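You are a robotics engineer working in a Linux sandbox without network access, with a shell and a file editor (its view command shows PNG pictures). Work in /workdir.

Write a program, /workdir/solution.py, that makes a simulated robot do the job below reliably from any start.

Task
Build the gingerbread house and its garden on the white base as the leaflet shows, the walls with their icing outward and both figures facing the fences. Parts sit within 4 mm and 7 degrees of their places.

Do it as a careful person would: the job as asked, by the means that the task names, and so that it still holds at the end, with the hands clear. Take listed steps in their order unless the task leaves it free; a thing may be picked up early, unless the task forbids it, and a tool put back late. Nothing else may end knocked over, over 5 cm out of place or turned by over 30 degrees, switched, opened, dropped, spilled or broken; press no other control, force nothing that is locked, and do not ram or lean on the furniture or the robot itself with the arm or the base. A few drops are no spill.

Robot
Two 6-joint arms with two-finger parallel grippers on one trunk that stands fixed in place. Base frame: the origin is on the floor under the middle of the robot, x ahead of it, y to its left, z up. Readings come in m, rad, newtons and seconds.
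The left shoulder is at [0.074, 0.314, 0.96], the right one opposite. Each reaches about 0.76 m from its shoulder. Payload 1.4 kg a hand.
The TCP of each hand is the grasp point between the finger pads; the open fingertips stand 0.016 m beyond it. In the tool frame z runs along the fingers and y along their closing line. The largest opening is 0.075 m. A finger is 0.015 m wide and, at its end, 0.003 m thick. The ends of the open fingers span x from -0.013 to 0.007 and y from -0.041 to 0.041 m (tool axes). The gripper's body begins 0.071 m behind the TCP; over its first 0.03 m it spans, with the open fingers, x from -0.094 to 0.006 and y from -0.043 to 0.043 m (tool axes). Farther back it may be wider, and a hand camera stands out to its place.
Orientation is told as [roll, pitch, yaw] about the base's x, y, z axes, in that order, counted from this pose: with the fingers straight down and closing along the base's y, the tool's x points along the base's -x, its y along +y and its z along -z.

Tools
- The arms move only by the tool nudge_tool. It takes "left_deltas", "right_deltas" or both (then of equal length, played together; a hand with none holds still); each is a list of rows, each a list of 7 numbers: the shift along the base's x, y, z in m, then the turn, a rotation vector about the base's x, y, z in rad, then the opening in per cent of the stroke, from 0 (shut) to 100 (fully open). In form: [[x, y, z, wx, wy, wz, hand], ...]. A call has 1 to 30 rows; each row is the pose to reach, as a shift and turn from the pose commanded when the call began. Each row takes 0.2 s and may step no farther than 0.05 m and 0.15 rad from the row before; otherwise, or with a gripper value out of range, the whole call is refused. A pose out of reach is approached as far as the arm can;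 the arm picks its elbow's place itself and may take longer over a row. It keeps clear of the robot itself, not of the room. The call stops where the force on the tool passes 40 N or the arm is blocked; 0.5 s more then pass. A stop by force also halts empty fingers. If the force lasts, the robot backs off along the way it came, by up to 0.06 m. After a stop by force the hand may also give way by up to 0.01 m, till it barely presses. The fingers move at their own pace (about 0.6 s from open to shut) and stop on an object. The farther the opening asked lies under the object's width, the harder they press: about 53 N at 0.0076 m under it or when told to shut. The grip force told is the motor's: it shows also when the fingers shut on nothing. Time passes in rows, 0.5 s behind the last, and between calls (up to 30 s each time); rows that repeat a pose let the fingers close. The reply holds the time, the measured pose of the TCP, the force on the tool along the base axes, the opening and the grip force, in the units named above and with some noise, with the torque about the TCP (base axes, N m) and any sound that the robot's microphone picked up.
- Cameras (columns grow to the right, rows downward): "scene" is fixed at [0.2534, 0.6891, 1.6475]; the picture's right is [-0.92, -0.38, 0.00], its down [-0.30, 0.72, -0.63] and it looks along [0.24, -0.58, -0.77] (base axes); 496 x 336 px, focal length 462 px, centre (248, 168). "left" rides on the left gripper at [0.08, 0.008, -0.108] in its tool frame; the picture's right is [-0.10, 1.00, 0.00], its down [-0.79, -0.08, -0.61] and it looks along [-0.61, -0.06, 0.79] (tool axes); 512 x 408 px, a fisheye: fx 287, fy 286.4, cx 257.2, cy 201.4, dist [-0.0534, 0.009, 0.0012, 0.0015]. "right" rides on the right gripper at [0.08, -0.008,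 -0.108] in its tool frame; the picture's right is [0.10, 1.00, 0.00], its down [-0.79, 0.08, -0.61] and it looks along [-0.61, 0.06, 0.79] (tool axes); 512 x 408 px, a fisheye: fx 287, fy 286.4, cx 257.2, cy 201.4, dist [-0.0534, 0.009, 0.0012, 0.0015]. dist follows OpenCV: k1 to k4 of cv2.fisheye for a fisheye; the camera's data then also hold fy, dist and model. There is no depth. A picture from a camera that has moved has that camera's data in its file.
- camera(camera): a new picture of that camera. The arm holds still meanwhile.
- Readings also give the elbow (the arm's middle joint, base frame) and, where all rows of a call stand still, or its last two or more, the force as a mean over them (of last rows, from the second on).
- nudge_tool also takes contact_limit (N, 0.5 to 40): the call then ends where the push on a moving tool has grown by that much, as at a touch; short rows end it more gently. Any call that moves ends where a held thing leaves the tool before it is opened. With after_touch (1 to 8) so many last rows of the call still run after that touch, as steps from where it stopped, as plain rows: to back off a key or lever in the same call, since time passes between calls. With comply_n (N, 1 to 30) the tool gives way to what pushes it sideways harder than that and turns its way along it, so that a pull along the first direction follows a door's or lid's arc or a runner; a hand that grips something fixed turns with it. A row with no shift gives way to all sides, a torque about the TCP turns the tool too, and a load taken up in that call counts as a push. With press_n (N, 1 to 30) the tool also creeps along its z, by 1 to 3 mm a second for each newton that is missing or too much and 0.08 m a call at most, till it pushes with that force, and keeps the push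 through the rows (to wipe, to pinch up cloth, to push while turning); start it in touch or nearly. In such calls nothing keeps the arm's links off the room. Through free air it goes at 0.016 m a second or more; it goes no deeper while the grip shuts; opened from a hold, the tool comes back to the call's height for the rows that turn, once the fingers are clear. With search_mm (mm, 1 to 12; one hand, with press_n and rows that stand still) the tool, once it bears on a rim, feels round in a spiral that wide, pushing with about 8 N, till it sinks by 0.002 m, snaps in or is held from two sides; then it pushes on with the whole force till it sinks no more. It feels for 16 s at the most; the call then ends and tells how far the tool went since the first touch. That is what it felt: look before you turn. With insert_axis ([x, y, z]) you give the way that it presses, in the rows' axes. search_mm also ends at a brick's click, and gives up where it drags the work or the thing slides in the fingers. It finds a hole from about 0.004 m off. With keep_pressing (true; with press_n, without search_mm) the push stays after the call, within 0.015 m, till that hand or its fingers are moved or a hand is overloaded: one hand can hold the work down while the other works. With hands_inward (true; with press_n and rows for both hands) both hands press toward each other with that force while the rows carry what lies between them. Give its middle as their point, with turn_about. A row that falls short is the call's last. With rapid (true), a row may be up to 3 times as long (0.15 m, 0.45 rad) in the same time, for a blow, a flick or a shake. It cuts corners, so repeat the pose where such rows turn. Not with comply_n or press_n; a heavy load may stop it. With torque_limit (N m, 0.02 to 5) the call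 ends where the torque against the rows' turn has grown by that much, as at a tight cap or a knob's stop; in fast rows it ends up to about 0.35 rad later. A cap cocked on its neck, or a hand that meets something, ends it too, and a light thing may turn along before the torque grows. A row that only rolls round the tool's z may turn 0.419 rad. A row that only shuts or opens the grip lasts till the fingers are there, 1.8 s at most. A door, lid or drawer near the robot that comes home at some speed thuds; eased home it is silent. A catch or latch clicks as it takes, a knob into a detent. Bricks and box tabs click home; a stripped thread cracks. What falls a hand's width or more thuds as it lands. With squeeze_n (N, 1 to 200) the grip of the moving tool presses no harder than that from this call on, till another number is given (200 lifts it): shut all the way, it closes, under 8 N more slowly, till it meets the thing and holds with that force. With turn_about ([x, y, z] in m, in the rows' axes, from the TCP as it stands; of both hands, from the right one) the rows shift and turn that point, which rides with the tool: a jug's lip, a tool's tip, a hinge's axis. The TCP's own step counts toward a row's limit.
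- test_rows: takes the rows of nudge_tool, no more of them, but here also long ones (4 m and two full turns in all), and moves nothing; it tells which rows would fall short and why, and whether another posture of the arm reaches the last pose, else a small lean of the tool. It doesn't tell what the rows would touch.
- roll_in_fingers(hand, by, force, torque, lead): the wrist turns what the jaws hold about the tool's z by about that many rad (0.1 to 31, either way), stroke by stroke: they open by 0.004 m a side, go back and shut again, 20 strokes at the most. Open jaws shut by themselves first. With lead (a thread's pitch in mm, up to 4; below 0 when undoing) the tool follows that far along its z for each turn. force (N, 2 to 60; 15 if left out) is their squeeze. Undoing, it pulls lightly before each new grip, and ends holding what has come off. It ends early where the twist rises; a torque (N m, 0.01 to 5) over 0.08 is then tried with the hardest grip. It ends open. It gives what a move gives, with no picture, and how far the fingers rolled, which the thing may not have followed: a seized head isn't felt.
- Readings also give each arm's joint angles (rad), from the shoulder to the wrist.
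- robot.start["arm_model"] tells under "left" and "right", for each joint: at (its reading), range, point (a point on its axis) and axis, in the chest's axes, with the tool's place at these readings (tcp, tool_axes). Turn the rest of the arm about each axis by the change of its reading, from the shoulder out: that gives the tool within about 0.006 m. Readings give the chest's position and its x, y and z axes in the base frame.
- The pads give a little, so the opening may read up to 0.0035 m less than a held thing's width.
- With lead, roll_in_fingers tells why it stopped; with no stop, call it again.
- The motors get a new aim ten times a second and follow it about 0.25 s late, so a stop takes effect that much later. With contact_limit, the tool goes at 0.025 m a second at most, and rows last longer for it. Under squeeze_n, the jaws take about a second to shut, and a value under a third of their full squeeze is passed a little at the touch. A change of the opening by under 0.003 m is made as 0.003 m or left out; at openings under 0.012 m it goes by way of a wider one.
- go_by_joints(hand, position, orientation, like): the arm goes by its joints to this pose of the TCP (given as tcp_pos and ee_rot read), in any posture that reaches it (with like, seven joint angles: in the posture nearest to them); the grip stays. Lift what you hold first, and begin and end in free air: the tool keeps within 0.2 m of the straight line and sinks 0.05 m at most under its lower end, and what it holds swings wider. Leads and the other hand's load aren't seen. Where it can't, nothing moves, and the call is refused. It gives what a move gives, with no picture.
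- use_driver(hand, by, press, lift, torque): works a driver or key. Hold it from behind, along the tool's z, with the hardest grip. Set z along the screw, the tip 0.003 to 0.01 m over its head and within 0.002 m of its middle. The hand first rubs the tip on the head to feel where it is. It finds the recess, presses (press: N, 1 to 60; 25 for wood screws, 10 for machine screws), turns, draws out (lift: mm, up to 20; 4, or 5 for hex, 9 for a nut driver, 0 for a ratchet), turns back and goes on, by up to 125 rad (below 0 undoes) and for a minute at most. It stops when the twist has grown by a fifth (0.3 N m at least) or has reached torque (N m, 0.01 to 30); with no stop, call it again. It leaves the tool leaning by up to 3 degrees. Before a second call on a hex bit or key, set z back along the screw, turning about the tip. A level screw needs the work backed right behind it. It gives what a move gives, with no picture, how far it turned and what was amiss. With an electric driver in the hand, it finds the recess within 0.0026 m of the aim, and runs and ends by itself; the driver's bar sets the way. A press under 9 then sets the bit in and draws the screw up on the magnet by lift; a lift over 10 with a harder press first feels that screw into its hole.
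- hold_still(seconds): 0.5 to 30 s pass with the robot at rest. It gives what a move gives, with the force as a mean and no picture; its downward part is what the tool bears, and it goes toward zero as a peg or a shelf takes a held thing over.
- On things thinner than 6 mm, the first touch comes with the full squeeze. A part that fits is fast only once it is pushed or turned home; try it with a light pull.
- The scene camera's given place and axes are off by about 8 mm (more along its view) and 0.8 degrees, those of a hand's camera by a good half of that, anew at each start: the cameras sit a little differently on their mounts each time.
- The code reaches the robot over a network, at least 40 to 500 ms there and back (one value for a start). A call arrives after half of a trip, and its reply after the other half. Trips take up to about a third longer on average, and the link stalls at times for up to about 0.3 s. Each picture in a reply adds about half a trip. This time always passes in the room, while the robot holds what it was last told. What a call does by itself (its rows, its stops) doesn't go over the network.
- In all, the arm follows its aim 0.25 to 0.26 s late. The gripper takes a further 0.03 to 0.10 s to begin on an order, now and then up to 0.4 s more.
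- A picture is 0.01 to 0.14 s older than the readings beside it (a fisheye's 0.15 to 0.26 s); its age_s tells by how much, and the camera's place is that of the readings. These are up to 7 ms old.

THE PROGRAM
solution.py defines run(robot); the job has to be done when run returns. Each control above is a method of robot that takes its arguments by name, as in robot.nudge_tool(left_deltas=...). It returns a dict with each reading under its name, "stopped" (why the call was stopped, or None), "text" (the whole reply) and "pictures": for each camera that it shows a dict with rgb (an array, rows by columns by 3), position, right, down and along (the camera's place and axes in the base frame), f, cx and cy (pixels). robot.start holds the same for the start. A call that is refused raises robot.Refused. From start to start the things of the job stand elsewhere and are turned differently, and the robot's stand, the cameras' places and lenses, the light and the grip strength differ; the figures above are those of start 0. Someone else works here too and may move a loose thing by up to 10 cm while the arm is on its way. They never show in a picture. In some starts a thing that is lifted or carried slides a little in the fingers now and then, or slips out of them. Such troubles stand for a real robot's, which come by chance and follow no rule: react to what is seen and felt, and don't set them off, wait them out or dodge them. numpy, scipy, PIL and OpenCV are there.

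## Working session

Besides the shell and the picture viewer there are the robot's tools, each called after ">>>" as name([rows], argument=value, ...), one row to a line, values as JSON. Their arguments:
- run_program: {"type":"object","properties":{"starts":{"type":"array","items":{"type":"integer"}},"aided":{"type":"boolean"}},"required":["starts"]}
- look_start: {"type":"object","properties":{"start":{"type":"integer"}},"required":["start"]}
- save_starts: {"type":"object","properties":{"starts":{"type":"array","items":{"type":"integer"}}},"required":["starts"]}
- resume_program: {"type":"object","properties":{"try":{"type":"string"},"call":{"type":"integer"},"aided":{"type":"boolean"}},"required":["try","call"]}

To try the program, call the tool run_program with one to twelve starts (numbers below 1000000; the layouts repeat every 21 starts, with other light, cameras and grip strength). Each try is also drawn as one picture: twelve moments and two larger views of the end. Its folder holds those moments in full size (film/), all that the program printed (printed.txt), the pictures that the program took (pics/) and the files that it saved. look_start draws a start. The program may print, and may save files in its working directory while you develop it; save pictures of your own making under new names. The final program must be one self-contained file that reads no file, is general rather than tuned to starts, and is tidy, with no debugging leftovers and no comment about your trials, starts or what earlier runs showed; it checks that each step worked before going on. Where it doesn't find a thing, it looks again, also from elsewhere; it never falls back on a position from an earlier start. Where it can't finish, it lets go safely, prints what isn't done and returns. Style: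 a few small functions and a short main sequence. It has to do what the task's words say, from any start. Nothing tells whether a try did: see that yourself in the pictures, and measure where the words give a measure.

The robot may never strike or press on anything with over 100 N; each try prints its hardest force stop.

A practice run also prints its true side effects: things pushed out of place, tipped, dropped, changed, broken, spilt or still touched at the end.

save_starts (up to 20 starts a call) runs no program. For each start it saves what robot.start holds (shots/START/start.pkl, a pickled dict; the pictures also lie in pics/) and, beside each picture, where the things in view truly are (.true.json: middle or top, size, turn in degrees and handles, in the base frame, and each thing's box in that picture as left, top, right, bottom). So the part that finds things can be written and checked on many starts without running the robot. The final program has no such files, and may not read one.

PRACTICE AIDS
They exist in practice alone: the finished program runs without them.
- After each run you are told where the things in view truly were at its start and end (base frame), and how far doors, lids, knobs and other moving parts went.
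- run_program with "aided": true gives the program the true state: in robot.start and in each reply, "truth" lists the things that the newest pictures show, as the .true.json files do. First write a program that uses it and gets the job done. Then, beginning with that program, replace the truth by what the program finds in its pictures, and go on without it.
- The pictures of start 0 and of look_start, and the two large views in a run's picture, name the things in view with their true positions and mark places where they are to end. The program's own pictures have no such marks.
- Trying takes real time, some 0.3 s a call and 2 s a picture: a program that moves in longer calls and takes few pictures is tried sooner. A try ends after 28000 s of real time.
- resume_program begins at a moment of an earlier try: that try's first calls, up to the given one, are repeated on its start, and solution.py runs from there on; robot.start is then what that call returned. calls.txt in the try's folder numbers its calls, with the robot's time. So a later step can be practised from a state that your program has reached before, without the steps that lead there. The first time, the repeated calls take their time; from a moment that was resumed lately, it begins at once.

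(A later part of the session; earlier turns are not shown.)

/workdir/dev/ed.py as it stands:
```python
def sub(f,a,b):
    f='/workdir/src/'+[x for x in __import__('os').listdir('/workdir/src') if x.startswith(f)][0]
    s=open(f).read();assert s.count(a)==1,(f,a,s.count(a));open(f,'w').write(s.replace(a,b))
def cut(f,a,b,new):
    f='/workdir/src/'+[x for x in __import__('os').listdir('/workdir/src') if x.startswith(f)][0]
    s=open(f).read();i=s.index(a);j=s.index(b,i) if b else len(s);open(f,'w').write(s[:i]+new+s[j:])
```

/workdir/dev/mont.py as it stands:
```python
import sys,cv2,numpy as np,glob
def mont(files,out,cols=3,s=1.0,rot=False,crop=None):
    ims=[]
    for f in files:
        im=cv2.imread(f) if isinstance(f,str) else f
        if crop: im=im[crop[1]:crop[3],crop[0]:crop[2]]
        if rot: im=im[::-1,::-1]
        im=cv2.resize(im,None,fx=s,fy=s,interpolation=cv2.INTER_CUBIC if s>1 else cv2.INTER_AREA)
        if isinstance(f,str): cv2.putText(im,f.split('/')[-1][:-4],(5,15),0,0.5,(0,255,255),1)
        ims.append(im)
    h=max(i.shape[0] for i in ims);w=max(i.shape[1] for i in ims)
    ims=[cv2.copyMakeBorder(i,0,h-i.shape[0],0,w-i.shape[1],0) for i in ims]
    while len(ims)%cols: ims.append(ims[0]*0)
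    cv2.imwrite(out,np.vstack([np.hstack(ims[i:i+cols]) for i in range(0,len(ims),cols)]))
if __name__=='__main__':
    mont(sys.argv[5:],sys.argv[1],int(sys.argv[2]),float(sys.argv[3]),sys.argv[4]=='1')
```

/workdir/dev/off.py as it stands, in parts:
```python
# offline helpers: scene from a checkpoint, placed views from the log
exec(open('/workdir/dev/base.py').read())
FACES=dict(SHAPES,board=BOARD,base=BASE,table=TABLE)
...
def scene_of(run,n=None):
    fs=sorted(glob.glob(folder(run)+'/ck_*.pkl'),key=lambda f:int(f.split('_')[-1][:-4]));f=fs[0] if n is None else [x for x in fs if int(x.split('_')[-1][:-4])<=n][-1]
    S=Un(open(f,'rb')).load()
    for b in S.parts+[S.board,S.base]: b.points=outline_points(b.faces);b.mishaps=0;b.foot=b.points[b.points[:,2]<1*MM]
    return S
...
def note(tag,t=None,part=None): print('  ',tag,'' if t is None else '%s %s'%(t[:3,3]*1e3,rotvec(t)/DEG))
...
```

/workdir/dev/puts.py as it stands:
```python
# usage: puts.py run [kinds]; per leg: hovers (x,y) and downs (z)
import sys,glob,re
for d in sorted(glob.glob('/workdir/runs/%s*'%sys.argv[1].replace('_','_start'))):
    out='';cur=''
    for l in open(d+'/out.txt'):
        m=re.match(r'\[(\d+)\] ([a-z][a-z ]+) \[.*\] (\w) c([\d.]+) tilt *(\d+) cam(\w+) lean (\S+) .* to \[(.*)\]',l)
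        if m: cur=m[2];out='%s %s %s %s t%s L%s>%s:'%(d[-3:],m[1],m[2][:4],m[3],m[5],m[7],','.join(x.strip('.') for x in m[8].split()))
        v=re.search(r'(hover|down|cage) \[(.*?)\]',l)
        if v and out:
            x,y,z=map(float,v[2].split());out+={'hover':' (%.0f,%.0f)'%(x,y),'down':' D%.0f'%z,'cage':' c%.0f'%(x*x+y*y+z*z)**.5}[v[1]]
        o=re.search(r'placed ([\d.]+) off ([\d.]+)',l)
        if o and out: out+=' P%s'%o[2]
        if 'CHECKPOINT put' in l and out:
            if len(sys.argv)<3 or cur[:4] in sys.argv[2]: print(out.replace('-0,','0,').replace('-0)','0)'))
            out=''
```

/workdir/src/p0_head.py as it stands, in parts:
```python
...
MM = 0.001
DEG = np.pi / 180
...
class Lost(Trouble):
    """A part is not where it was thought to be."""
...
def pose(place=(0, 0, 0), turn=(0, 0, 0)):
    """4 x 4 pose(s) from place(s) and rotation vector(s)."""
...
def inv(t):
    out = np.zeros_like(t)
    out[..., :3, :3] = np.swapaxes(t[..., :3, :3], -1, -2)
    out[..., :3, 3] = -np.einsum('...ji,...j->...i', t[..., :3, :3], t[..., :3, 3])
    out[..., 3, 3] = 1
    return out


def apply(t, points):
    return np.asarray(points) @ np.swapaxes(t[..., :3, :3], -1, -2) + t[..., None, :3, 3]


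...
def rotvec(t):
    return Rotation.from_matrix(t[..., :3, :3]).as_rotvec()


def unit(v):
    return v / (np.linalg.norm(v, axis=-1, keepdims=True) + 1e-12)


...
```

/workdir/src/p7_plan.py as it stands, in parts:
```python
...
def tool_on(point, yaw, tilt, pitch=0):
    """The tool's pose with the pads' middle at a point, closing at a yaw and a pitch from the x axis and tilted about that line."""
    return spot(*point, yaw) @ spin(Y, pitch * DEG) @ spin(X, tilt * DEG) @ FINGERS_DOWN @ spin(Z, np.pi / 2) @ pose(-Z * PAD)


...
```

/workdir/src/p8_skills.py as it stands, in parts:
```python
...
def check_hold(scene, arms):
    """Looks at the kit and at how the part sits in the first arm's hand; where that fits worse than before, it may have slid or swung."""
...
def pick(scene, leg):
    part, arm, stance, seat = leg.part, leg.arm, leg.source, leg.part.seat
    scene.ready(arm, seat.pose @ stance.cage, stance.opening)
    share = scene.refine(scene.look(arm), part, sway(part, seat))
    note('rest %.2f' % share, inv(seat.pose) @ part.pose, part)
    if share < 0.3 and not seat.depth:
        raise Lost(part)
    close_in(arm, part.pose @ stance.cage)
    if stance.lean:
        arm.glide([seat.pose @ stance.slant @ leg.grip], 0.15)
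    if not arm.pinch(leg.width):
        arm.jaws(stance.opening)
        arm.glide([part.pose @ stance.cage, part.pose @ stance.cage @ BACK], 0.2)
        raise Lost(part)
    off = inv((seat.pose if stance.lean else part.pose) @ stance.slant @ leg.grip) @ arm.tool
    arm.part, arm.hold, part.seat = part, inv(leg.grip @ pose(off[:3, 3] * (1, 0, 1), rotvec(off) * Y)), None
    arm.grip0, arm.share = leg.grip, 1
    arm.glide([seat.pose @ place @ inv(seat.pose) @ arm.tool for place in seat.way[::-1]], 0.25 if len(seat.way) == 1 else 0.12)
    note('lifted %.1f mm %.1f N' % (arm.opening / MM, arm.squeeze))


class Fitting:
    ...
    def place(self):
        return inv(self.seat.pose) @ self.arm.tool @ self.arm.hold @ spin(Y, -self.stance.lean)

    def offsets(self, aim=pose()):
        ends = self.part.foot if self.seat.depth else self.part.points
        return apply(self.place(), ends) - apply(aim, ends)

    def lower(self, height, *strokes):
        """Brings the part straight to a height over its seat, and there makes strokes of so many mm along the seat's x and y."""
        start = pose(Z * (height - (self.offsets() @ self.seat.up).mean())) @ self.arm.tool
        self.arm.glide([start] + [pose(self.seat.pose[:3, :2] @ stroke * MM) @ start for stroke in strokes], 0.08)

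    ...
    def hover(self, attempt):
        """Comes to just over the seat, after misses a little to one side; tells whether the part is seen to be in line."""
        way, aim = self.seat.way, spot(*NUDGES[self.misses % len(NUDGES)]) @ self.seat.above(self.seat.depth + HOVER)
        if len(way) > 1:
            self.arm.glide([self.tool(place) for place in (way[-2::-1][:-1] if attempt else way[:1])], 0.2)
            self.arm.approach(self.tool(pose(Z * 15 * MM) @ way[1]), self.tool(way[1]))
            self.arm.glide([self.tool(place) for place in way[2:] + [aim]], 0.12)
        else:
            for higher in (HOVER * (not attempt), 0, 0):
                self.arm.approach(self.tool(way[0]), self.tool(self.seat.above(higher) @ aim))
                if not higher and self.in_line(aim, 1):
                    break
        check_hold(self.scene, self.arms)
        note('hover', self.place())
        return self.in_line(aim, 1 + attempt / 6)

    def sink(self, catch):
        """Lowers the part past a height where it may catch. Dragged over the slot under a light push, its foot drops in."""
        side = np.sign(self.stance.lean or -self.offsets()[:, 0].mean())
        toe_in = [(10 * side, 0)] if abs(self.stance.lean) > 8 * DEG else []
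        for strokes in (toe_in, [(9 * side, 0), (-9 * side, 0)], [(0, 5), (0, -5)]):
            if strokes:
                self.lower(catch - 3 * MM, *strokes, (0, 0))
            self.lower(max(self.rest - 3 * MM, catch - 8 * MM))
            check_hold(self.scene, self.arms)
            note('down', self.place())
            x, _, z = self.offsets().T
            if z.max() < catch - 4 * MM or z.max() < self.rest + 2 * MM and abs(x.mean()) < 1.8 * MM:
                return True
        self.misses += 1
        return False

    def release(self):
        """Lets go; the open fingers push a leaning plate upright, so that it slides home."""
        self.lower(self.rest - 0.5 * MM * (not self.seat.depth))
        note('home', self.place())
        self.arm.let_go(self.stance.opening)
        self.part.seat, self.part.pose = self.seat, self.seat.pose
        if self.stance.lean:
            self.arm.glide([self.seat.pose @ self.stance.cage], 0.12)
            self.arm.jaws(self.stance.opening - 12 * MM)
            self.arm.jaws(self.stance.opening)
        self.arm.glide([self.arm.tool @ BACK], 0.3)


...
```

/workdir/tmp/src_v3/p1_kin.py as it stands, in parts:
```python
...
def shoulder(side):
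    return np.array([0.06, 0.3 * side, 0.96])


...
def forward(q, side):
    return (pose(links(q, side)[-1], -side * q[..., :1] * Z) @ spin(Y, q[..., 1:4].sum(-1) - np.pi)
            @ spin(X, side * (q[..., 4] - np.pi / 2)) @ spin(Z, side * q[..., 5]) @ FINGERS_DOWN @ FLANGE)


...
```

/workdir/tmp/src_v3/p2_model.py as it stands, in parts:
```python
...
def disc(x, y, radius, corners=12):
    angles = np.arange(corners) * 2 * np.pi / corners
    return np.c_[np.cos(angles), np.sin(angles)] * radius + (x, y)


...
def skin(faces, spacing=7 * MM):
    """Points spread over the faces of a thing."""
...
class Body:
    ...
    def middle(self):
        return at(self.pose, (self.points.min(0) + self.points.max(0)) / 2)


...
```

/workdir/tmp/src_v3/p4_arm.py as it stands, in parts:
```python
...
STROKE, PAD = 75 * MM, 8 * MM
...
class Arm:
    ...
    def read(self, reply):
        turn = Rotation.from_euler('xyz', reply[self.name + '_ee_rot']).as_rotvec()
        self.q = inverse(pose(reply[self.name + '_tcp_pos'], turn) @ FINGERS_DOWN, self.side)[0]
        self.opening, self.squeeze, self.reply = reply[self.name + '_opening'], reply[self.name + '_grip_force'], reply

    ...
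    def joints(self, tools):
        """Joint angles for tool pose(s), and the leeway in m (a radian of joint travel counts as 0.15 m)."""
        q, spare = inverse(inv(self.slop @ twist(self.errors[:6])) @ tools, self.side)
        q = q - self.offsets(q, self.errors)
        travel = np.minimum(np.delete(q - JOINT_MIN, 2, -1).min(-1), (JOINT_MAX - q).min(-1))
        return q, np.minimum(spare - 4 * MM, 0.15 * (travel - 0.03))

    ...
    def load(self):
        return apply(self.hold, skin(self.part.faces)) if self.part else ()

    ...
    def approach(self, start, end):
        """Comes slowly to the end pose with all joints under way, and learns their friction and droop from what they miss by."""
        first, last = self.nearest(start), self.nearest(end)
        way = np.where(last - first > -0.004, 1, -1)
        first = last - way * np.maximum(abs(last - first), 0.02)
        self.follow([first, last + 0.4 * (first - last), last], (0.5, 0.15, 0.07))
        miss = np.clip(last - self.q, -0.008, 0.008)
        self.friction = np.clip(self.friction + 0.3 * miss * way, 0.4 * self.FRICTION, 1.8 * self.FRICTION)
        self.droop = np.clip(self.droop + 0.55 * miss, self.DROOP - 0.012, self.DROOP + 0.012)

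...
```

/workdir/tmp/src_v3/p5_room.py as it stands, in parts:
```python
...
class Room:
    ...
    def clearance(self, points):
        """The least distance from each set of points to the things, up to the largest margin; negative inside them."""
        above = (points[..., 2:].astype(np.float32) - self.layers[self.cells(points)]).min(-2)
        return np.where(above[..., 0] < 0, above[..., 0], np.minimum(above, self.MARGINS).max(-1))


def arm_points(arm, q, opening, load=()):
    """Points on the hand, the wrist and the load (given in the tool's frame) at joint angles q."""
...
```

```bash
cd /workdir; cp -r src tmp/src_v4; python3 dev/puts.py 039 | cut -c1-170; cat dev/ed.py
```

```text
215 64 gabl l t29 L-15/12>-14,0: c3 c2 (-2,0) (0,2) D6 P0.25
215 103 gabl r t70 L0/12>84,0: c2 c1 (4,0) (1,2) (3,2) (3,0) (2,2) D13 D12 D12 (1,2) D12 D6 P0.14
215 168 gabl l t39 L-24/-6>-14,0: c2 (1,-1) D12 D6 P0.12
215 205 wall l t20 L0/0>-100,8: c3 c1 (1,0) (0,0) P0.50
215 234 wall r t39 L0/0>35,-44: c4 c2 c1 (-2,-1) (-1,1) D8 P0.12
215 273 wall l t39 L-12/-12>35,44: c3 c1 (-2,0) (-2,-2) (0,-1) D10 P0.11
215 319 roof r t8 L0/0>-60,-112: c3 c1 (-3,-1) (-3,-2) (-3,0) P0.71
215 350 roof l t36 L0/0>35,30: c6 c1 (-1,-1) (-1,-2) (0,-2) P0.16
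215 384 roof r t43 L0/0>35,-30: c4 c3 c2 (1,-1) (0,-4) P0.26
215 413 chim r t3 L0/0>-76,-128: c5 c2 c2 c2 (1,0) (-1,1) P0.41
215 443 chim r t48 L0/0>35,0:
215 461 chim r t48 L0/0>35,0:
215 470 chim r t51 L0/0>35,0:
215 479 chim r t48 L0/0>35,0:
215 488 chim r t48 L0/0>35,0: c5 c2 c1 (-2,0) P0.30
215 511 fork r t50 L0/-6>40,-114: c2 (-2,-1) (-1,1) D8 P0.34
215 542 poin r t39 L0/0>40,-114: c1 (-1,0) D73 D36 D5 P0.26
215 574 figu r t39 L-9/0>-45,-114: c5 c4 c6 c3 (-2,-1) (-3,1) (-1,0) D12 D7 P0.17
215 614 figu l t34 L0/-3>0,112: c3 c1 (2,0) (0,2) (0,-1) D13 D14 D14 (-2,-2) D13 D12 D4 P0.17
215 677 stic r t39 L0/0>-85,120: c3 c2 c1 (1,0) D12 D14 D14 (-1,-1) D11 D13 D14 (2,-2) D12 D13 D14 (-2,0) D12 D13 D14 (0,2) D12 D13 D14 (-2,-2) D12 D13 D13 (0,0) D9 P0.20
215 791 fenc l t9 L0/0>-90,52: c3 c1 (0,0) D10 P0.29
215 818 fenc r t4 L0/0>-90,-52: c1 (0,0) D8 P0.34
219 68 gabl l t59 L-9/-3>-14,0: c4 c6 c2 c2 (1,5) (-1,1) D8 P0.11
219 104 gabl r t0 L-3/12>-14,0: c2 (-1,0) D13 D13 D13 (-1,0) D13 D13 D14 (0,0) (1,-1) D8 P0.77 P0.89
219 179 gabl r t59 L0/12>84,0: c3 c2 (-2,2) (-1,1) D13 D4 P0.22
219 219 gabl l t59 L-21/-3>-14,0: c3 c5 c5 c5 (0,3) (0,2) D6 P0.17
219 255 wall l t9 L0/0>-90,245: c4 c3 c5 c1 (0,-2) (0,0) D3 P0.16
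219 287 wall r t39 L12/-3>35,-44: c8 c7 c12 c8 (2,-2) (1,0) D12 D8 P0.09
219 331 wall l t29 L0/0>-90,245: c2 c1 (0,-1) D12 D1 P0.42
224 47 gabl l t29 L-3/6>84,0: c3 c3 c2 (0,0) D10 D8 P0.18
224 86 gabl l t29 L-3/0>-14,0: c4 c5 c2 (-1,1) D7 P0.10
224 116 wall l t39 L0/-3>35,-44: c3 c1 (-1,1) D4 P0.08
224 144 wall l t29 L0/0>35,44: c1 (-2,-2) (0,-1) D5 P0.06
224 178 roof r t0 L0/0>-76,64: c2 (-1,1) P0.91 P1.56
224 210 roof l t3 L0/0>35,30: c1 (-1,2) (0,3) (1,2) P0.28
224 242 roof r t20 L0/0>35,-30: c3 c6 c1 (-2,1) (1,3) P0.26
224 272 chim r t3 L0/0>-44,-296: c3 c1 (3,-2) (0,-1) P0.61
224 301 chim r t36 L0/0>35,0: c1 (1,-2) (0,0) (0,-1) P0.28
224 331 fork r t0 L0/0>40,-114: c3 c4 c0 (-1,0) D7 P0.26
224 359 poin l t50 L0/0>40,-114: c1
224 374 poin l t47 L0/0>-90,-52: (-1,1) D7 P0.34
224 390 poin r t39 L0/0>40,-114: c2 (1,-2) (0,-1) D70 D36 D5 P0.28
224 425 figu r t29 L0/0>-45,-114: c4 c6 c4 c8 (2,-3) (2,0) (1,-1) D6 P0.19
224 462 figu l t15 L0/0>0,112: c1 (0,0) D8 P0.22
224 488 stic r t29 L0/0>-85,120: c6 c3 c1 (0,1) D10 D12 D13 (0,-2) D10 D12 D13 (2,0) D11 D12 D13 (-2,1) D11 D13 D13 (0,2) D9 P0.23
224 572 fenc l t0 L0/0>-90,52: c2 c2 (-2,0) (0,0) D8 P0.30
224 604 fenc r t0 L0/0>-90,-52: c1 (0,-2) D12 D5 P0.14
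226 79 gabl l t20 L-18/21>84,0: c2 c2 (0,0) D7 P0.11
226 110 gabl l t39 L-21/-3>-14,0: c8 c2 c6 c4 (-1,5) (-1,0) (1,2) D5 P0.36
226 152 wall l t20 L0/0>-68,0: c5 c4 c2 c1 (2,1) (1,0) P0.65
226 181 wall r t39 L0/-3>35,-44: c2 c5 c5 c3 (-2,1) (-3,1) (0,0) D13 D14 D16 (-2,2) D9 D13 D15 (3,-1) D13 D14 D16 (-2,1) D8 P0.06
226 283 wall l t39 L-9/-3>35,44: c2 c7 c3 c9 (-1,-2) (4,0) (-1,1) (-2,-1) (1,1) D6 P0.35
226 345 roof r t8 L0/0>-60,-104: c4 c2 c0 (1,1) P0.29
226 370 roof l t31 L0/0>35,30: c6 c1 (0,1) (0,3) P0.17
def sub(f,a,b):
    f='/workdir/src/'+[x for x in __import__('os').listdir('/workdir/src') if x.startswith(f)][0]
    s=open(f).read();assert s.count(a)==1,(f,a,s.count(a));open(f,'w').write(s.replace(a,b))
def cut(f,a,b,new):
    f='/workdir/src/'+[x for x in __import__('os').listdir('/workdir/src') if x.startswith(f)][0]
    s=open(f).read();i=s.index(a);j=s.index(b,i) if b else len(s);open(f,'w').write(s[:i]+new+s[j:])
```

```bash
cd /workdir; awk '/^\[104\] gable/,/^\[181\]/' runs/039_start219/out.txt | grep -v 'look \[\|look (' | tail -14 | sed 's/  */ /g' | cut -c1-190; echo; awk '/^\[359\] poin/,/^\[392\]/' runs/039_start224/out.txt | grep -v 'look \[\|look (' | sed 's/  */ /g' | cut -c1-190
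```

```text
[556] guess 0.06 [-28.9 4.3 25.7] [-92.5 -52.4 -92. ] | est-true [ 12.4 -11. -26.1] yaw -10.3 tilt 91/30
[556] guess 0.04 [21.6 49.1 23.4] [-110.4 30.5 109.7] | est-true [ 16.9 23.2 -27.5] yaw 12.0 tilt 90/30
[556] guess 0.05 [12.8 40.8 28.1] [ 12.5 -90.3 10.5] | est-true [ 6.2 -10.1 -23.8] yaw 38.9 tilt 91/30
[562] guess 0.18 [-41. 34. 26.] [116.4 -22.6 118. ] | est-true [ 13.8 -19.4 -25.1] yaw 32.3 tilt 90/30
[562] guess 0.18 [19.1 12.1 26.5] [-14.2 -89.8 -17.2] | est-true [ 13.8 -19.4 -25.1] yaw 32.3 tilt 90/30
[562] guess 0.12 [19.4 12.8 26.8] [-116.7 17.9 115.3] | est-true [ 13.9 -19. -24.1] yaw 33.8 tilt 90/30
[562] guess 0.07 [-19.9 45. 28.9] [ 67.9 -73.2 65.7] | est-true [ 3.2 -29.8 -23.7] yaw -39.8 tilt 92/30
[562] guess 0.07 [-24.1 -18.8 26.3] [-70.1 -66.1 -73.6] | est-true [ 3.2 -29.8 -23.7] yaw -39.8 tilt 88/30
[562] guess 0.12 [ 9.5 -13.3 30.3] [-49.1 -81.3 -48.7] | est-true [ 19.9 -27. -21.7] yaw 23.7 tilt 91/30
[562] guess 0.10 [17.4 41.5 26.2] [ 22.5 -88.2 21.7] | est-true [ 13.8 -16. -25.3] yaw -29.4 tilt 90/30
[562] guess 0.10 [-39. 11.3 25.9] [-111.1 -27.5 -111.5] | est-true [ 13.8 -16. -25.3] yaw -29.4 tilt 90/30
[566] NOT DONE the wall was not found
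[567] CHECKPOINT end real 2018 cpu 406 clock 1868
[567] END real 2018 cpu 406

[359] pointed tree [ 0. 18. 53.] l c5.2 tilt 50 camdn lean 0/0 open 27/27 to [ 40. -114.]
[365] rest 0.75 [-0.1 -0.1 0.1] [ 0. -0. 0.] | est-true [ 9.4 -3.2 -0.2] yaw 0.6 tilt 0/0
[367] cage [-0. 0.3 1. ] [ 0.2 -0.1 0.1] 
[368] pinch 26.9 > 6.6 mm 4.0 N 1.0 s 
[369] STOPPED stopped in row 5 (left hand): the held thing left the tool; the commanded pose is now the measured one
[370] lifted 6.6 mm 4.2 N 
[374] hold 0.84 0.84 3.7 N [ 0.2 -2.1 1.8] [-2.4 0. -0.1] | est-true [ 9.1 -0.4 1.3] yaw 0.6 tilt 2/1
[374] stance 1.9 > 9.9 lean 0
[374] MISHAP the pointed tree has shifted in the fingers
[374] CHECKPOINT put real 1269 cpu 243 clock 1039
[374] pointed tree [-0. 18. 52.] l c8.1 tilt 47 camdn lean 0/0 open 26/26 to [-90. -52.]
[378] hold 0.78 3.8 N [-0.1 -1.3 1.6] [-1.6 0.3 -0.1] | est-true [ 8.7 -1.8 1.4] yaw 1.0 tilt 1/1
[378] stance 0.0 > 0.0 lean 0.0
[382] hold 0.72 3.9 N [ 0.1 -1. 1.2] [-1.7 0.2 -0.3] | est-true [ 8.1 -1.4 0.1] yaw 0.6 tilt 0/0
[382] hover [-0.6 0.9 19.4] [0.1 0.3 0.1] 
[385] hold 0.72 4.3 N [ 0.1 -1.2 1. ] [-1.8 0.2 -0.6] | est-true [ 8.8 -1.3 0.5] yaw 0.4 tilt 0/0
[385] down [-0.4 1.1 6.8] [ 0. 0.4 -0.1] 
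[386] home [-0.4 1.2 -0.3] [ 0.1 0.2 -0.2] 
[390] placed 0.73 off 0.34 [0.2 1.1 0.4] [-0.2 -0.6 -0.1] | est-true [ 7.8 -1.3 0.1] yaw 0.4 tilt 1/0
[390] CHECKPOINT put real 1326 cpu 255 clock 1080
[390] pointed tree [ 0. -18. 53.] r c5.0 tilt 39 camdn lean 0/0 open 27/27 to [ 40. -114.]
[395] rest 0.64 [ 0.4 0.3 -0.2] [-0.1 -0.5 -0.1] | est-true [ 8.4 -2.1 -0.4] yaw 0.5 tilt 1/0
[397] cage [-1.4 0.3 -1.4] [0. 0.6 0.1] 
[398] pinch 26.9 > 6.6 mm 3.6 N 1.0 s 
[399] lifted 6.6 mm 4.5 N 
[403] hold 0.81 0.81 3.7 N [ 0.2 1.3 -0.7] [ 0.4 -0.1 0.2] | est-true [ 9.3 -0.6 1.5] yaw -0.1 tilt 1/1
[403] stance 1.5 > 1.5 lean 0
[408] hold 0.84 4.0 N [ 0.1 1.6 -0.6] [ 0.1 -0. 0.2] | est-true [ 8.7 -0.9 1.8] yaw 0.5 tilt 1/0
[408] hover [ 0.7 -2. 84. ] [-0.6 -0.2 0. ] 
[411] hold 0.79 3.7 N [ 0.2 1.5 -0.5] [-0.3 -0. 0.3] | est-true [ 8.9 -1.2 1. ] yaw 0.6 tilt 1/0
[411] hover [ 0. -0.6 84.3] [-0.6 -0.2 0.1] 
[414] hold 0.82 3.5 N [0.4 1.2 0.3] [ 0.3 -0.1 0.3] | est-true [9.2 0.1 1.1] yaw 0.8 tilt 0/0
[414] down [ 1.1 -2.1 70.3] [-0.3 -0.1 0.2] 
[417] hold 0.72 4.3 N [ 0.4 2.6 -0.1] [ 0.8 -0.1 0.3] | est-true [ 9.3 -0.3 2. ] yaw 0.6 tilt 0/0
[417] down [ 0.9 -0.5 36.3] [ 0.3 -0.2 0.1] 
[420] hold 0.41 0.45 4.2 N [ 0.7 1.6 -1.7] [ 0.3 -0.2 0.4] | est-true [ 9.9 -1.6 -0.6] yaw 0.6 tilt 0/1
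[420] down [0.9 0.4 4.7] [-0. -0.2 0.3] 
[421] home [1.5 0.8 1.1] [ 0.3 -0.1 0.2] 
[425] placed 0.65 off 0.28 [ 0.3 -0.2 1. ] [0.1 0. 0.1] | est-true [ 8.6 -1. 0.8] yaw 0.5 tilt 0/0
[425] CHECKPOINT put real 1433 cpu 274 clock 1159
[425] figure [ 0. 0. 45.] r c3.1 tilt 29 camdn lean 0/0 open 27/27 to [ -45. -114.]
[430] rest 0.57 [-0.9 -0.4 -0.2] [ 0. 0. -0.1] | est-true [ 4.1 -3.2 -0.2] yaw 0.5 tilt 0/0
[432] cage [-3.4 -2.1 -1. ] [ 0.4 -0.3 -0.5] 
[433] cage [-4.8 -1.6 -3.1] [ 0.4 -0.5 -0.1] 
[434] cage [1.6 0. 3.9] [-0.2 0.2 0.1] 
[435] cage [-6.7 -1.9 -4.2] [ 0.6 -0.8 -0.2] 
[436] pinch 26.9 > 6.6 mm 4.5 N 1.0 s 
[437] lifted 6.6 mm 3.9 N 
[441] hold 0.74 0.79 3.1 N [ 0.1 0.7 -7.7] [2.7 0.2 0.2] | est-true [ 8. -2.6 0.7] yaw 0.9 tilt 4/3
[441] stance 0.0 > 0.0 lean 0.0
[446] hold 0.73 4.9 N [-0.1 0.4 -8. ] [2.6 0.4 0.4] | est-true [ 8.4 -2.2 0.5] yaw 1.0 tilt 0/1
[446] hover [ 1.6 -3.4 18.5] [-0.2 0.1 0. ] 
[450] hold 0.75 4.7 N [-0.1 0.2 -8.2] [2.4 0.4 0.4] | est-true [ 8.3 -2. 0.4] yaw 0.9 tilt 0/1
[450] hover [ 1.6 -0.2 19.4] [-0. -0.1 -0.1] 
[454] hold 0.75 3.9 N [-0.1 0.3 -8.2] [2.5 0.5 0.4] | est-true [ 9.1 -1.6 0.8] yaw 0.8 tilt 0/1
[454] hover [ 1.2 -0.6 18.8] [ 0.1 0. -0.2] 
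[457] hold 0.64 4.2 N [ 0.7 -0.2 -8.2] [ 2.2 -0. 0.4] | est-true [ 9.5 -2.6 0.3] yaw 0.8 tilt 0/1
[457] down [ 0.7 -0.4 6.3] [-0.1 -0.2 -0.2] 
[458] home [ 0.5 -0.5 1.9] [-0.2 -0.1 -0.3] 
[462] placed 0.78 off 0.19 [ 1.4 -0.4 -0.1] [-0.3 -1.1 0.1] | est-true [ 9.6 -2.7 -0.1] yaw 1.1 tilt 1/0
[462] CHECKPOINT put real 1540 cpu 291 clock 1246
[462] figure [ 0. 0. 45.] l c3.0 tilt 15 camdn lean 0/0 open 27/27 to [ 0. 112.]
[468] rest 0.30 [-0.2 0.4 -0.1] [-0. -0.4 -0. ] | est-true [ 3.7 -2.4 -0.1] yaw 0.5 tilt 0/0
[470] cage [-0.8 1.1 -0. ] [ 0.1 -0.2 0.2] 
[471] pinch 26.9 > 6.6 mm 4.1 N 1.1 s 
[472] lifted 7.0 mm 5.0 N 
[476] hold 0.63 0.68 4.5 N [-0.1 1. -1. ] [ 0. 0.1 -0.2] | est-true [ 6.3 -0.6 0.2] yaw 0.9 tilt 0/1
[476] stance 0.0 > 0.0 lean 0.0
[480] hold 0.69 5.2 N [-0. 1.2 -1.2] [ 0.4 0. -0.4] | est-true [ 5.9 -0.6 -0.3] yaw 0.5 tilt 0/0
[480] hover [-0.3 0.3 21.7] [ 0.2 -0. -0.1] 
[483] hold 0.67 4.7 N [ 0.2 0.7 -0.2] [ 0.2 -0. -0.5] | est-true [6.2 0. 0.5] yaw 0.4 tilt 0/0
[483] down [-0.1 -0.3 7.5] [ 0. -0. -0.2] 
[484] home [ 0.2 -0.2 0.6] [ 0.1 -0.3 -0.3] 
[488] placed 0.69 off 0.22 [ 1.1 -0.2 -0.3] [-0.1 -0.4 -0.4] | est-true [ 6.9 0.1 -0.3] yaw 0.2 tilt 0/0
[488] CHECKPOINT put real 1624 cpu 305 clock 1310
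[488] stick [ 0. 0. 52.] r c3.1 tilt 29 camdn lean 0/0 open 32/32 to [-85. 120.]
[493] rest 0.65 [-0.2 -0.4 -0.1] [ 0. -0.2 -0. ] | est-true [ 9.7 -2.7 -0.1] yaw 0.5 tilt 0/0
[495] cage [ 5.7 0.5 -0.2] [-0.6 1.1 0.1] 
[496] cage [ 2.9 0.3 -0.1] [-0. 0.6 -0.1] 
[497] cage [ 0.4 -0.6 -0.3] [-0.2 0.2 0.1] 
[498] pinch 31.8 > 11.2 mm 5.7 N 1.0 s 
[499] lifted 11.2 mm 5.6 N 
[503] hold 0.71 0.58 5.8 N [0.6 0.3 1. ] [ 0.1 -0.6 0. ] | est-true [ 5.3 -2. -0.7] yaw 0.9 tilt 0/0
[503] stance 0.0 > 0.0 lean 0
[507] hold 0.75 5.4 N [0.4 0.2 1.2] [ 0.2 -0.6 0. ] | est-true [ 5.5 -1.7 -1.2] yaw 0.7 tilt 0/1
[507] hover [ 0.2 0.6 17.8] [-0.1 0.2 -0. ] 
[510] hold 0.81 5.5 N [0.4 0.2 1.1] [ 0.1 -0.4 0. ] | est-true [ 5.5 -1.8 -1.6] yaw 0.8 tilt 0/0
[510] down [ 1.4 1.6 10.4] [ 0.1 0.1 -0. ] 
[514] hold 0.80 5.8 N [1.3 0.2 0.8] [ 0. -0.8 0. ] | est-true [ 6. -1.3 -1.6] yaw 0.5 tilt 2/2
[514] down [ 9.2 6.6 12.4] [ 1.1 -1.6 -0.4] 
[518] hold 0.76 5.9 N [ 0.2 -0.1 1. ] [-0.3 0.2 0. ] | est-true [ 5.5 -1.3 -1.1] yaw 0.3 tilt 2/2
[518] down [10.4 8.7 12.9] [ 1.5 -1.4 -0.6] 
[521] hold 0.82 5.4 N [ 0.2 -0.1 1. ] [-0.3 0.3 0. ] | est-true [ 5.9 -1.6 -0.9] yaw -0.2 tilt 1/0
[521] hover [-0.5 -1.7 14.1] [-0.4 0.4 -0. ] 
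[524] hold 0.84 5.3 N [ 0.1 -0.1 1. ] [-0.3 0.3 0. ] | est-true [ 5.5 -1.3 -1.7] yaw -0.2 tilt 0/0
[524] down [ 0.4 -0.2 10.3] [-0.1 0.2 0. ] 
[528] hold 0.80 5.8 N [0.3 0. 0.9] [-0.3 0.3 0. ] | est-true [ 5.6 -1.7 -1.6] yaw 0.1 tilt 1/2
[528] down [ 1. 5.2 12.5] [ 1.1 -0.5 0.2] 
[532] hold 0.74 6.2 N [0.1 0. 1.2] [-0.3 0.1 0. ] | est-true [ 5.3 -1.5 -1.4] yaw -0.0 tilt 2/3
[532] down [ 2.4 8.7 12.6] [ 1.8 -1.5 0.1] 
[536] hold 0.75 5.8 N [0.2 0. 1.1] [-0.3 0.1 0. ] | est-true [ 6.1 -1.3 -0.9] yaw -0.2 tilt 0/0
[536] hover [ 2. -0.1 20.1] [ 0.1 -0.1 -0. ] 
[539] hold 0.82 5.5 N [0.2 0.1 1.1] [-0.3 0.2 0. ] | est-true [ 5. -1.6 -1.2] yaw -0.1 tilt 0/1
[539] down [ 2.2 0.5 10.8] [ 0.3 -0.1 0.1] 
[543] hold 0.86 5.7 N [-3. -0.5 1.8] [-0.8 3.3 0. ] | est-true [ 6. -1.1 -1.1] yaw -1.0 tilt 2/2
[543] down [ 2.6 3.2 11.9] [0.2 2.3 0.2] 
[547] hold 0.78 5.9 N [-3.2 -0.5 1.8] [-0.8 3.5 0. ] | est-true [ 6. -1.2 -1.2] yaw -0.1 tilt 2/2
[547] down [ 3.7 5.3 12.9] [0.8 2.1 0.1] 
[550] hold 0.73 5.7 N [-3.3 -0.5 2. ] [-0.8 3.3 0. ] | est-true [ 5.8 -1. -1.3] yaw -0.2 tilt 0/1
[550] hover [-2.3 1.4 18.7] [0.4 0.1 0. ] 
[553] hold 0.80 5.5 N [-3.4 -0.6 2. ] [-0.8 3.3 0. ] | est-true [ 5.4 -1.3 -1.2] yaw -0.3 tilt 1/1
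[553] down [-0.2 2.1 10.8] [ 0.6 -0.4 -0.1] 
[557] hold 0.74 5.8 N [-3.6 -0.6 2.2] [-0.8 3.5 0. ] | est-true [ 5.4 -1.3 -1. ] yaw -0.2 tilt 1/1
[557] down [ 0. 7.6 13. ] [ 1.3 -0.7 -0. ] 
[561] hold 0.77 5.7 N [-4. -0.7 2.4] [-0.9 3.9 0. ] | est-true [ 5.7 -1.1 -0.9] yaw -0.3 tilt 2/2
[561] down [ 1.5 10.2 13.1] [ 2. -0.8 -0.2] 
[564] hold 0.73 5.9 N [-4. -0.7 2.4] [-0.8 3.8 0. ] | est-true [ 5.8 -0.9 -1. ] yaw -1.0 tilt 0/0
[564] hover [-0. 2.2 21. ] [ 0.1 -0.3 0.2] 
[567] hold 0.80 5.9 N [-4. -0.7 2.4] [-0.9 3.9 0. ] | est-true [ 5. -1.6 -1.3] yaw -1.2 tilt 0/0
[567] down [0.5 1.4 8.7] [ 0. -0.2 0. ] 
[568] home [0.5 1.9 2.3] [ 0.1 -0.2 0.1] 
[572] placed 0.81 off 0.23 [ 0.4 0.7 -1. ] [-0.3 -0.5 -0. ] | est-true [ 4.9 -1.2 -1. ] yaw -1.2 tilt 1/0
[572] CHECKPOINT put real 1855 cpu 335 clock 1474
[572] fence [ 0. 0. 28.] l c3.4 tilt 0 camdn lean 0/0 open 27/27 to [-90. 52.]
[578] rest 0.83 [ 0.1 -0.5 0.2] [-0. -0.6 0. ] | est-true [ 6.6 -3.5 -0. ] yaw 0.6 tilt 1/0
[580] cage [-1.1 0.9 1.9] [-0.1 -0.7 -0.3] 
[581] cage [-0.8 1.2 0.6] [-0.2 0.1 0.2] 
[582] pinch 26.9 > 6.6 mm 4.6 N 1.0 s 
[583] lifted 6.6 mm 3.6 N 
[587] hold 0.44 0.51 4.5 N [-0.3 1.5 0.5] [0.4 0.1 0.1] | est-true [ 6.3 -2.4 0.3] yaw 1.1 tilt 1/1
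[587] stance 0.4 > 0.4 lean 0.0
[592] hold 0.64 5.0 N [0.2 1.1 0.2] [ 0.3 -0. 0. ] | est-true [ 7.3 -3. -0.5] yaw 1.5 tilt 0/0
[592] hover [-2.4 -0.2 15.7] [ 0.1 0.5 -0.2] 
[596] hold 0.52 0.53 4.0 N [0.6 1.6 0.2] [ 0.8 0. -0.1] | est-true [ 7.2 -2.2 -0.7] yaw 0.6 tilt 0/1
[596] hover [ 0.4 -0. 20.5] [ 0.2 0. -0.1] 
[599] hold 0.52 4.2 N [0.8 1.3 0.1] [ 0.5 -0. -0.2] | est-true [ 7.9 -2.9 0.3] yaw 0.5 tilt 0/1
[599] down [ 1.2 -1. 7.5] [-0.2 -0.1 -0.2] 
[600] home [1.4 0.4 0.2] [ 0.2 -0. -0.2] 
[604] placed 0.44 off 0.30 [ 0.2 -0.6 -0.5] [0.2 2.1 0. ] | est-true [ 7.5 -2.5 -0.8] yaw 0.7 tilt 2/0
[604] CHECKPOINT put real 1939 cpu 351 clock 1547
[604] fence [ 0. 0. 28.] r c3.4 tilt 0 camdn lean 0/0 open 27/27 to [-90. -52.]
[609] rest 0.75 [-0.2 0.2 0.2] [ 0. -0.2 0.1] | est-true [ 7.5 -2.8 -0. ] yaw 0.6 tilt 0/0
[611] cage [0.6 1.2 0.3] [ 0.2 0.2 -0.1] 
[612] pinch 26.9 > 6.6 mm 4.1 N 1.0 s 
[613] lifted 6.6 mm 4.6 N 
[617] hold 0.55 0.53 4.2 N [ 0.2 0.7 -0.3] [-0.6 0. 0.3] | est-true [ 8.5 -1.4 -0.4] yaw 0.0 tilt 1/1
[617] stance 0.4 > 0.3 lean 0.0
[621] hold 0.46 4.0 N [ 0.3 1. -0.1] [-0.2 0.1 0.3] | est-true [ 8.9 -0.8 -0.9] yaw 0.5 tilt 0/0
[621] hover [ 0.3 -1.7 18.3] [ 0.1 0.2 -0.2] 
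[624] hold 0.40 0.38 4.5 N [0.5 0.5 0.8] [-0.8 0.2 0.4] | est-true [ 8.7 -1.3 -0.8] yaw 0.6 tilt 0/0
[624] down [ 1.4 -0.2 11.5] [-0.1 -0.1 0. ] 
[628] hold 0.44 0.46 4.1 N [0.6 0.2 0.7] [-1. 0.1 0.4] | est-true [ 8.5 -2.1 -1.1] yaw 0.7 tilt 0/0
[628] down [ 1. -0.1 5.1] [-0.1 0.2 0.1] 
[629] home [-0.2 -0.4 -0.3] [-0.1 0.3 0. ] 
[633] placed 0.47 off 0.14 [ 0.4 0. -0.8] [-0. 0.4 0.4] | est-true [ 9.2 -1.1 -1.1] yaw 0.9 tilt 0/0
[633] CHECKPOINT put real 2035 cpu 374 clock 1620
[633] AUDIT
[638] placed 0.83 off 0.31 [ 0.7 0.6 -1.1] [ 0.3 -0.4 0.1] | est-true [ 7.7 -1.3 -0.8] yaw 0.4 tilt 40/40
[643] placed 0.94 off 0.35 [ 0.3 0.9 -1.1] [0.3 0. 0.1] | est-true [ 8.8 -0.6 -0.6] yaw 0.7 tilt 40/40
[643] placed 0.62 off 0.65 [2.6 0.2 0.5] [ 0.6 -0.2 -0.5] | est-true [ 7.7 -0.7 0.5] yaw 0.1 tilt 1/0
[643] placed 0.57 off 0.13 [ 0.3 -0.1 0.4] [-0.4 -0.6 -0. ] | est-true [ 9.4 -1.3 0.2] yaw 0.6 tilt 1/0
[643] placed 0.65 off 0.19 [ 0.5 0.5 -1. ] [-0.2 -0. 0.3] | est-true [ 9.4 -1.9 -1. ] yaw 0.9 tilt 0/0
[643] placed 0.62 off 0.21 [ 0.9 0.7 -0.9] [-0.1 -0.7 -0.2] | est-true [ 7.2 -0.4 -0.9] yaw 0.4 tilt 1/0
[643] placed 0.79 off 0.37 [-0.4 1.2 -1.6] [-0.1 -0.5 -0. ] | est-true [ 6.2 -1.6 -1.6] yaw -1.4 tilt 0/0
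[643] placed 0.49 off 0.28 [-0.4 0.5 0.9] [-0.1 -0.2 -0.1] | est-true [ 7.1 -2.5 0.7] yaw 0.5 tilt 0/0
[643] placed 0.62 off 0.45 [1.4 0.4 0.3] [-0.5 -3.1 -0.2] | est-true [ 9. -1.5 0. ] yaw 0.4 tilt 3/0
[644] CHECKPOINT end real 2074 cpu 383 clock 1669
[644] END real 2075 cpu 383
```

```bash
cd /workdir; cat > tmp/e1.py <<'EOF'
import sys; sys.path.insert(0,'/workdir/dev')
from ed import *
sub('p8','(way[-2::-1][:-1] if attempt else way[:1])','(way[:0:-1] if attempt else way[:1])')
cut('p8','    def sink(self, catch):','    def release(self):','''    def past(self, catch):
        x, _, z = self.offsets().T
        return z.max() < catch - 4.5 * MM or z.max() < self.rest + 2 * MM and abs(x.mean()) < 1.8 * MM

    def sink(self, catch):
        """Lowers the part past a height where it may catch. Stirred under a light push, its foot finds the way in."""
        deep = max(self.rest - 3 * MM, catch - 8 * MM)
        if abs(self.stance.lean) > 8 * DEG:
            self.lower(catch - 3 * MM, (10 * np.sign(self.stance.lean), 0), (0, 0))
        self.lower(deep)
        for radius in (5, -9):
            note('stir', self.place())
            if not self.past(catch):
                self.lower(deep, *disc(0, 0, radius, 8)[::np.sign(radius)], (0, 0))
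        check_hold(self.scene, self.arms)
        note('down', self.place())
        self.misses += not self.past(catch)
        return self.past(catch)

''')
sub('p4','''        miss = np.clip(last - self.q, -0.008, 0.008)
''','''        tools = forward(last + np.eye(7, 6) * MM, self.side) @ pose(Z * PAD)
        effects = np.c_[tools[:6, :3, 3] - tools[6, :3, 3], 0.1 * rotvec(tools[:6] @ inv(tools[6]))] / MM
        miss = np.linalg.solve(effects @ effects.T + 0.05 ** 2 * np.eye(6), effects @ effects.T @ (last - self.q))
        miss *= 0.008 / max(0.008, abs(miss).max())
''')
sub('p4','and learns their friction and droop from what they miss by."""','and learns their friction and droop from what the pads miss by."""')
sub('p8','''    if share < 0.3 and not seat.depth:
        raise Lost(part)
''','''    if share < 0.3 / (1 + part.mishaps) and not seat.depth:
        raise Lost(part)
    part.pose = part.pose if share > 0.25 else seat.pose
''')
EOF
python3 tmp/e1.py; cat dev/base.py | head -20; cat > tmp/r1.py <<'EOF'
exec(open('/workdir/dev/off.py').read())
S=scene_of('039_226',396)
for p in S.parts[11:]: print(p.name,p.pose[:3,3],rotvec(p.pose)/DEG,p.seat and p.seat.support.name)
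part=[p for p in S.parts[11:13] if p.seat.support is S.board][0]
arm, room, others = S.arms[int(part.middle[1] < 0)], S.room(), S.room(part)
points, inward = apply(part.pose, skin(part.faces)), unit((shoulder(arm.side) - part.middle) * (1, 1, 0))
way=inward
top, heading = points[points[:, 2] > points[:, 2].max() - 4 * MM].mean(0), np.degrees(np.arctan2(way[1], way[0]))
print(top*1e3,heading,S.board.pose[:3,3]*1e3)
for tilt in range(30,90,10):
  for yaw in (0,180):
    o=''
    for behind in np.arange(16,49,8)*MM:
        start = pose(top - way * behind - Z * 10 * MM, np.cross(Z, way) * tilt * DEG) @ tool_on((0, 0, 7), heading + yaw, 0)
        path = [pose(Z * 14 * MM) @ start, start, pose(way * 60 * MM) @ start]
        q, leeway = arm.joints(np.array(path));hands = arm_points(arm, q, 0)
        o+=' | %4.0f %4.0f %4.0f'%(leeway.min()/MM,room.clearance(hands[1])/MM,others.clearance(hands[2])/MM)
    print(tilt,yaw,start[:3,2].round(2),o)
EOF
python3 tmp/r1.py
```

```text
import sys,pickle,json,glob,os,time
for f in [os.path.basename(f)[:-3] for f in sorted(glob.glob("/workdir/src/p*.py"))]: exec(compile(open(f'/workdir/src/{f}.py').read().replace('        self.colour = np.array(colour, np.float32)','        self.colour = np.array(colour, np.float32);self.corners=[corners,*holes]'),f,'exec'))
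sys.path.insert(0,'/workdir/dev')
from mont import mont
np.set_printoptions(precision=1,suppress=True,linewidth=200)
def toolof(r,n): return pose(r[n+'_tcp_pos'],Rotation.from_euler('xyz',r[n+'_ee_rot']).as_rotvec())@FINGERS_DOWN
ORG={0:(.61,.05),1:(.51,-.1),2:(.46,-.1),3:(.56,-.05),4:(.56,-.05),5:(.61,0),6:(.46,-.05),7:(.46,-.05),8:(.56,0),9:(.61,-.1),10:(.56,-.05),11:(.46,0),12:(.56,-.05),13:(.61,.05),14:(.51,0),15:(.51,.1),16:(.61,0),17:(.56,0),18:(.51,-.05),19:(.51,-.1)}
MOUNT={'left':pose(np.array([79.9,7.7,-106.75])*MM,np.array([-496.7,-547.4,1601.8])*MM),'right':pose(np.array([79.9,-7.2,-106.7])*MM,np.array([-533.8,-483.7,1415.2])*MM)}
def load(f):
    p=json.load(open(f[:-4]+'.json'));p['rgb']=cv2.imread(f)[...,::-1];return View(p)
def kit(start):
    K=pose((*ORG[start%21],0.752))
    return [Body('board',BOARD,K),Body('base',BASE,K)]+[Body(k,SHAPES[k],K@pose((x*MM,y*MM,0))) for k,x,y in RACKED]
def overlay(view,bodies,s=2,rot=True,gain=1.0):
    c,d,o=render(view,bodies)
    im=cv2.resize(np.clip(view.rgb*180*gain,0,255).astype(np.uint8),None,fx=s,fy=s,interpolation=cv2.INTER_CUBIC)
    c=cv2.resize(c,im.shape[1::-1],interpolation=cv2.INTER_NEAREST)
    e=np.zeros(im.shape[:2],bool);e[:,:-1]|=abs(np.diff(c,axis=1)).sum(2)>0.03;e[:-1]|=abs(np.diff(c,axis=0)).sum(2)>0.03
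    im[e]=im[e]*0.4+np.array((0,255,255))*0.6
    im=im[...,::-1]
roof [0.6 0.  0.8] [   0.9  -61.4 -167. ] base
roof [ 0.7 -0.2  0.8] [ 9.8 10.8 81.5] board
chimney [ 0.5 -0.2  0.8] [ -0.7  -0.6 169.1] board
[ 752.3 -238.6  774.3] -174.98191767271976 [601.4  -1.6 752. ]
30 0 [ 0.5  0.  -0.9]  |  -65   -7   12 |  -73   -7   12 |  -81   -7   11 |  -89   -7   11 |  -97   -8   11
30 180 [ 0.5  0.  -0.9]  |  -64   -1   11 |  -72   -2   11 |  -80   -2   11 |  -88   -2   10 |  -96   -3   10
40 0 [ 0.6  0.1 -0.8]  |  -27  -11   12 |  -35  -11   12 |  -43  -11   12 |  -51  -11   12 |  -59  -11   12
40 180 [ 0.6  0.1 -0.8]  |  -26  -11   11 |  -34  -11   11 |  -42  -13   11 |  -50  -13   11 |  -58  -13   11
50 0 [ 0.8  0.1 -0.6]  |    3   -5    7 |   -5    0    7 |  -13    0    7 |  -21    0    7 |  -28    0    7
50 180 [ 0.8  0.1 -0.6]  |    4   -6   11 |   -3    0   11 |  -11    1   11 |  -19    1   11 |  -27    2   11
60 0 [ 0.9  0.1 -0.5]  |   25   -7    6 |   17   -4    6 |    9   -3    6 |    1   -2    6 |   -7   -1    6
60 180 [ 0.9  0.1 -0.5]  |   26   -8   11 |   18   -4   11 |   10   -3   11 |    3   -2   11 |   -5   -1   11
70 0 [ 0.9  0.1 -0.3]  |   36  -10   -1 |   28  -10   -1 |   21  -10   -1 |   13   -9   -1 |    5  -16   -1
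70 180 [ 0.9  0.1 -0.3]  |   37  -10   -1 |   30  -10   -1 |   22  -10   -1 |   14  -17   -1 |    6  -16   -1
80 0 [ 1.   0.1 -0.2]  |   36  -17  -18 |   28  -17  -17 |   20  -17  -17 |   13  -22  -20 |    5  -33  -17
80 180 [ 1.   0.1 -0.2]  |   37  -17  -46 |   29  -17  -17 |   22  -33  -17 |   14  -31  -17 |    6  -31  -17
```

```bash
cd /workdir; ls shots/16 shots/16/pics 2>/dev/null | head -20; python3 - <<'EOF'
import json,glob
for s in range(20):
    f=glob.glob('/workdir/shots/%d/**/*scene*.true.json'%s,recursive=True)[0];t=json.load(open(f));t=t.get('things',t) if isinstance(t,dict) else t
    print(s,[(x['name'][:4],[round(v*1000) for v in x['centre']],x.get('tilt')) for x in t if 'roof' in x['name'] or 'chim' in x['name']])
EOF
ls runs/039_start226/film | head -20
```

```text
shots/16:
pics
start.pkl

shots/16/pics:
000_left.json
000_left.png
000_left.true.json
000_right.json
000_right.png
000_right.true.json
000_scene.json
000_scene.png
000_scene.true.json
0 [('ging', [555, -172, 764], 0), ('ging', [720, -196, 764], 0), ('choc', [469, 76, 772], 0)]
1 [('ging', [487, -348, 764], 0), ('ging', [621, -340, 764], 0), ('choc', [295, -412, 772], 0)]
2 [('ging', [437, -348, 764], 0), ('ging', [566, -368, 764], 0), ('choc', [635, -233, 755], 90)]
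3 [('ging', [537, -298, 764], 0), ('ging', [647, -298, 764], 0), ('choc', [416, -354, 772], 0)]
4 [('ging', [537, -298, 764], 0), ('ging', [676, -310, 764], 0), ('choc', [431, -288, 772], 0)]
5 [('ging', [587, -248, 764], 0), ('ging', [708, -263, 764], 0), ('choc', [467, -233, 772], 0)]
6 [('ging', [437, -298, 764], 0), ('ging', [613, -324, 761], 13), ('choc', [531, -337, 772], 0)]
7 [('ging', [430, -329, 764], 0), ('ging', [547, -298, 764], 0), ('choc', [337, -379, 772], 0)]
8 [('ging', [537, -248, 764], 0), ('ging', [681, -204, 764], 0), ('choc', [461, -322, 772], 0)]
9 [('ging', [587, -348, 764], 0), ('ging', [703, -354, 764], 0), ('choc', [518, -346, 772], 0)]
10 [('ging', [514, -258, 764], 0), ('ging', [647, -298, 764], 0), ('choc', [418, -92, 772], 0)]
11 [('ging', [437, -248, 764], 0), ('ging', [567, -230, 764], 0), ('choc', [344, -194, 772], 0)]
12 [('ging', [537, -298, 764], 0), ('ging', [695, -353, 764], 0), ('choc', [734, -185, 753], 90)]
13 [('ging', [587, -198, 764], 0), ('ging', [732, -195, 764], 0), ('choc', [498, -158, 772], 0)]
14 [('ging', [487, -248, 764], 0), ('ging', [615, -237, 764], 0), ('choc', [367, -185, 772], 0)]
15 [('ging', [487, -148, 764], 0), ('ging', [597, -148, 764], 0), ('choc', [685, -91, 753], 90)]
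16 [('ging', [587, -248, 764], 0), ('ging', [757, -237, 763], 14), ('choc', [483, -199, 772], 0)]
17 [('ging', [537, -248, 764], 0), ('ging', [659, -258, 764], 0), ('choc', [419, -218, 772], 0)]
18 [('ging', [487, -298, 764], 0), ('ging', [597, -298, 764], 0), ('choc', [363, -94, 772], 0)]
19 [('ging', [487, -348, 764], 0), ('ging', [597, -348, 764], 0), ('choc', [369, -425, 772], 0)]
00_0s.png
01_31s.png
02_80s.png
03_115s.png
04_161s.png
05_214s.png
06_311s.png
07_408s.png
08_512s.png
09_643s.png
10_910s.png
11_1044s.png
```

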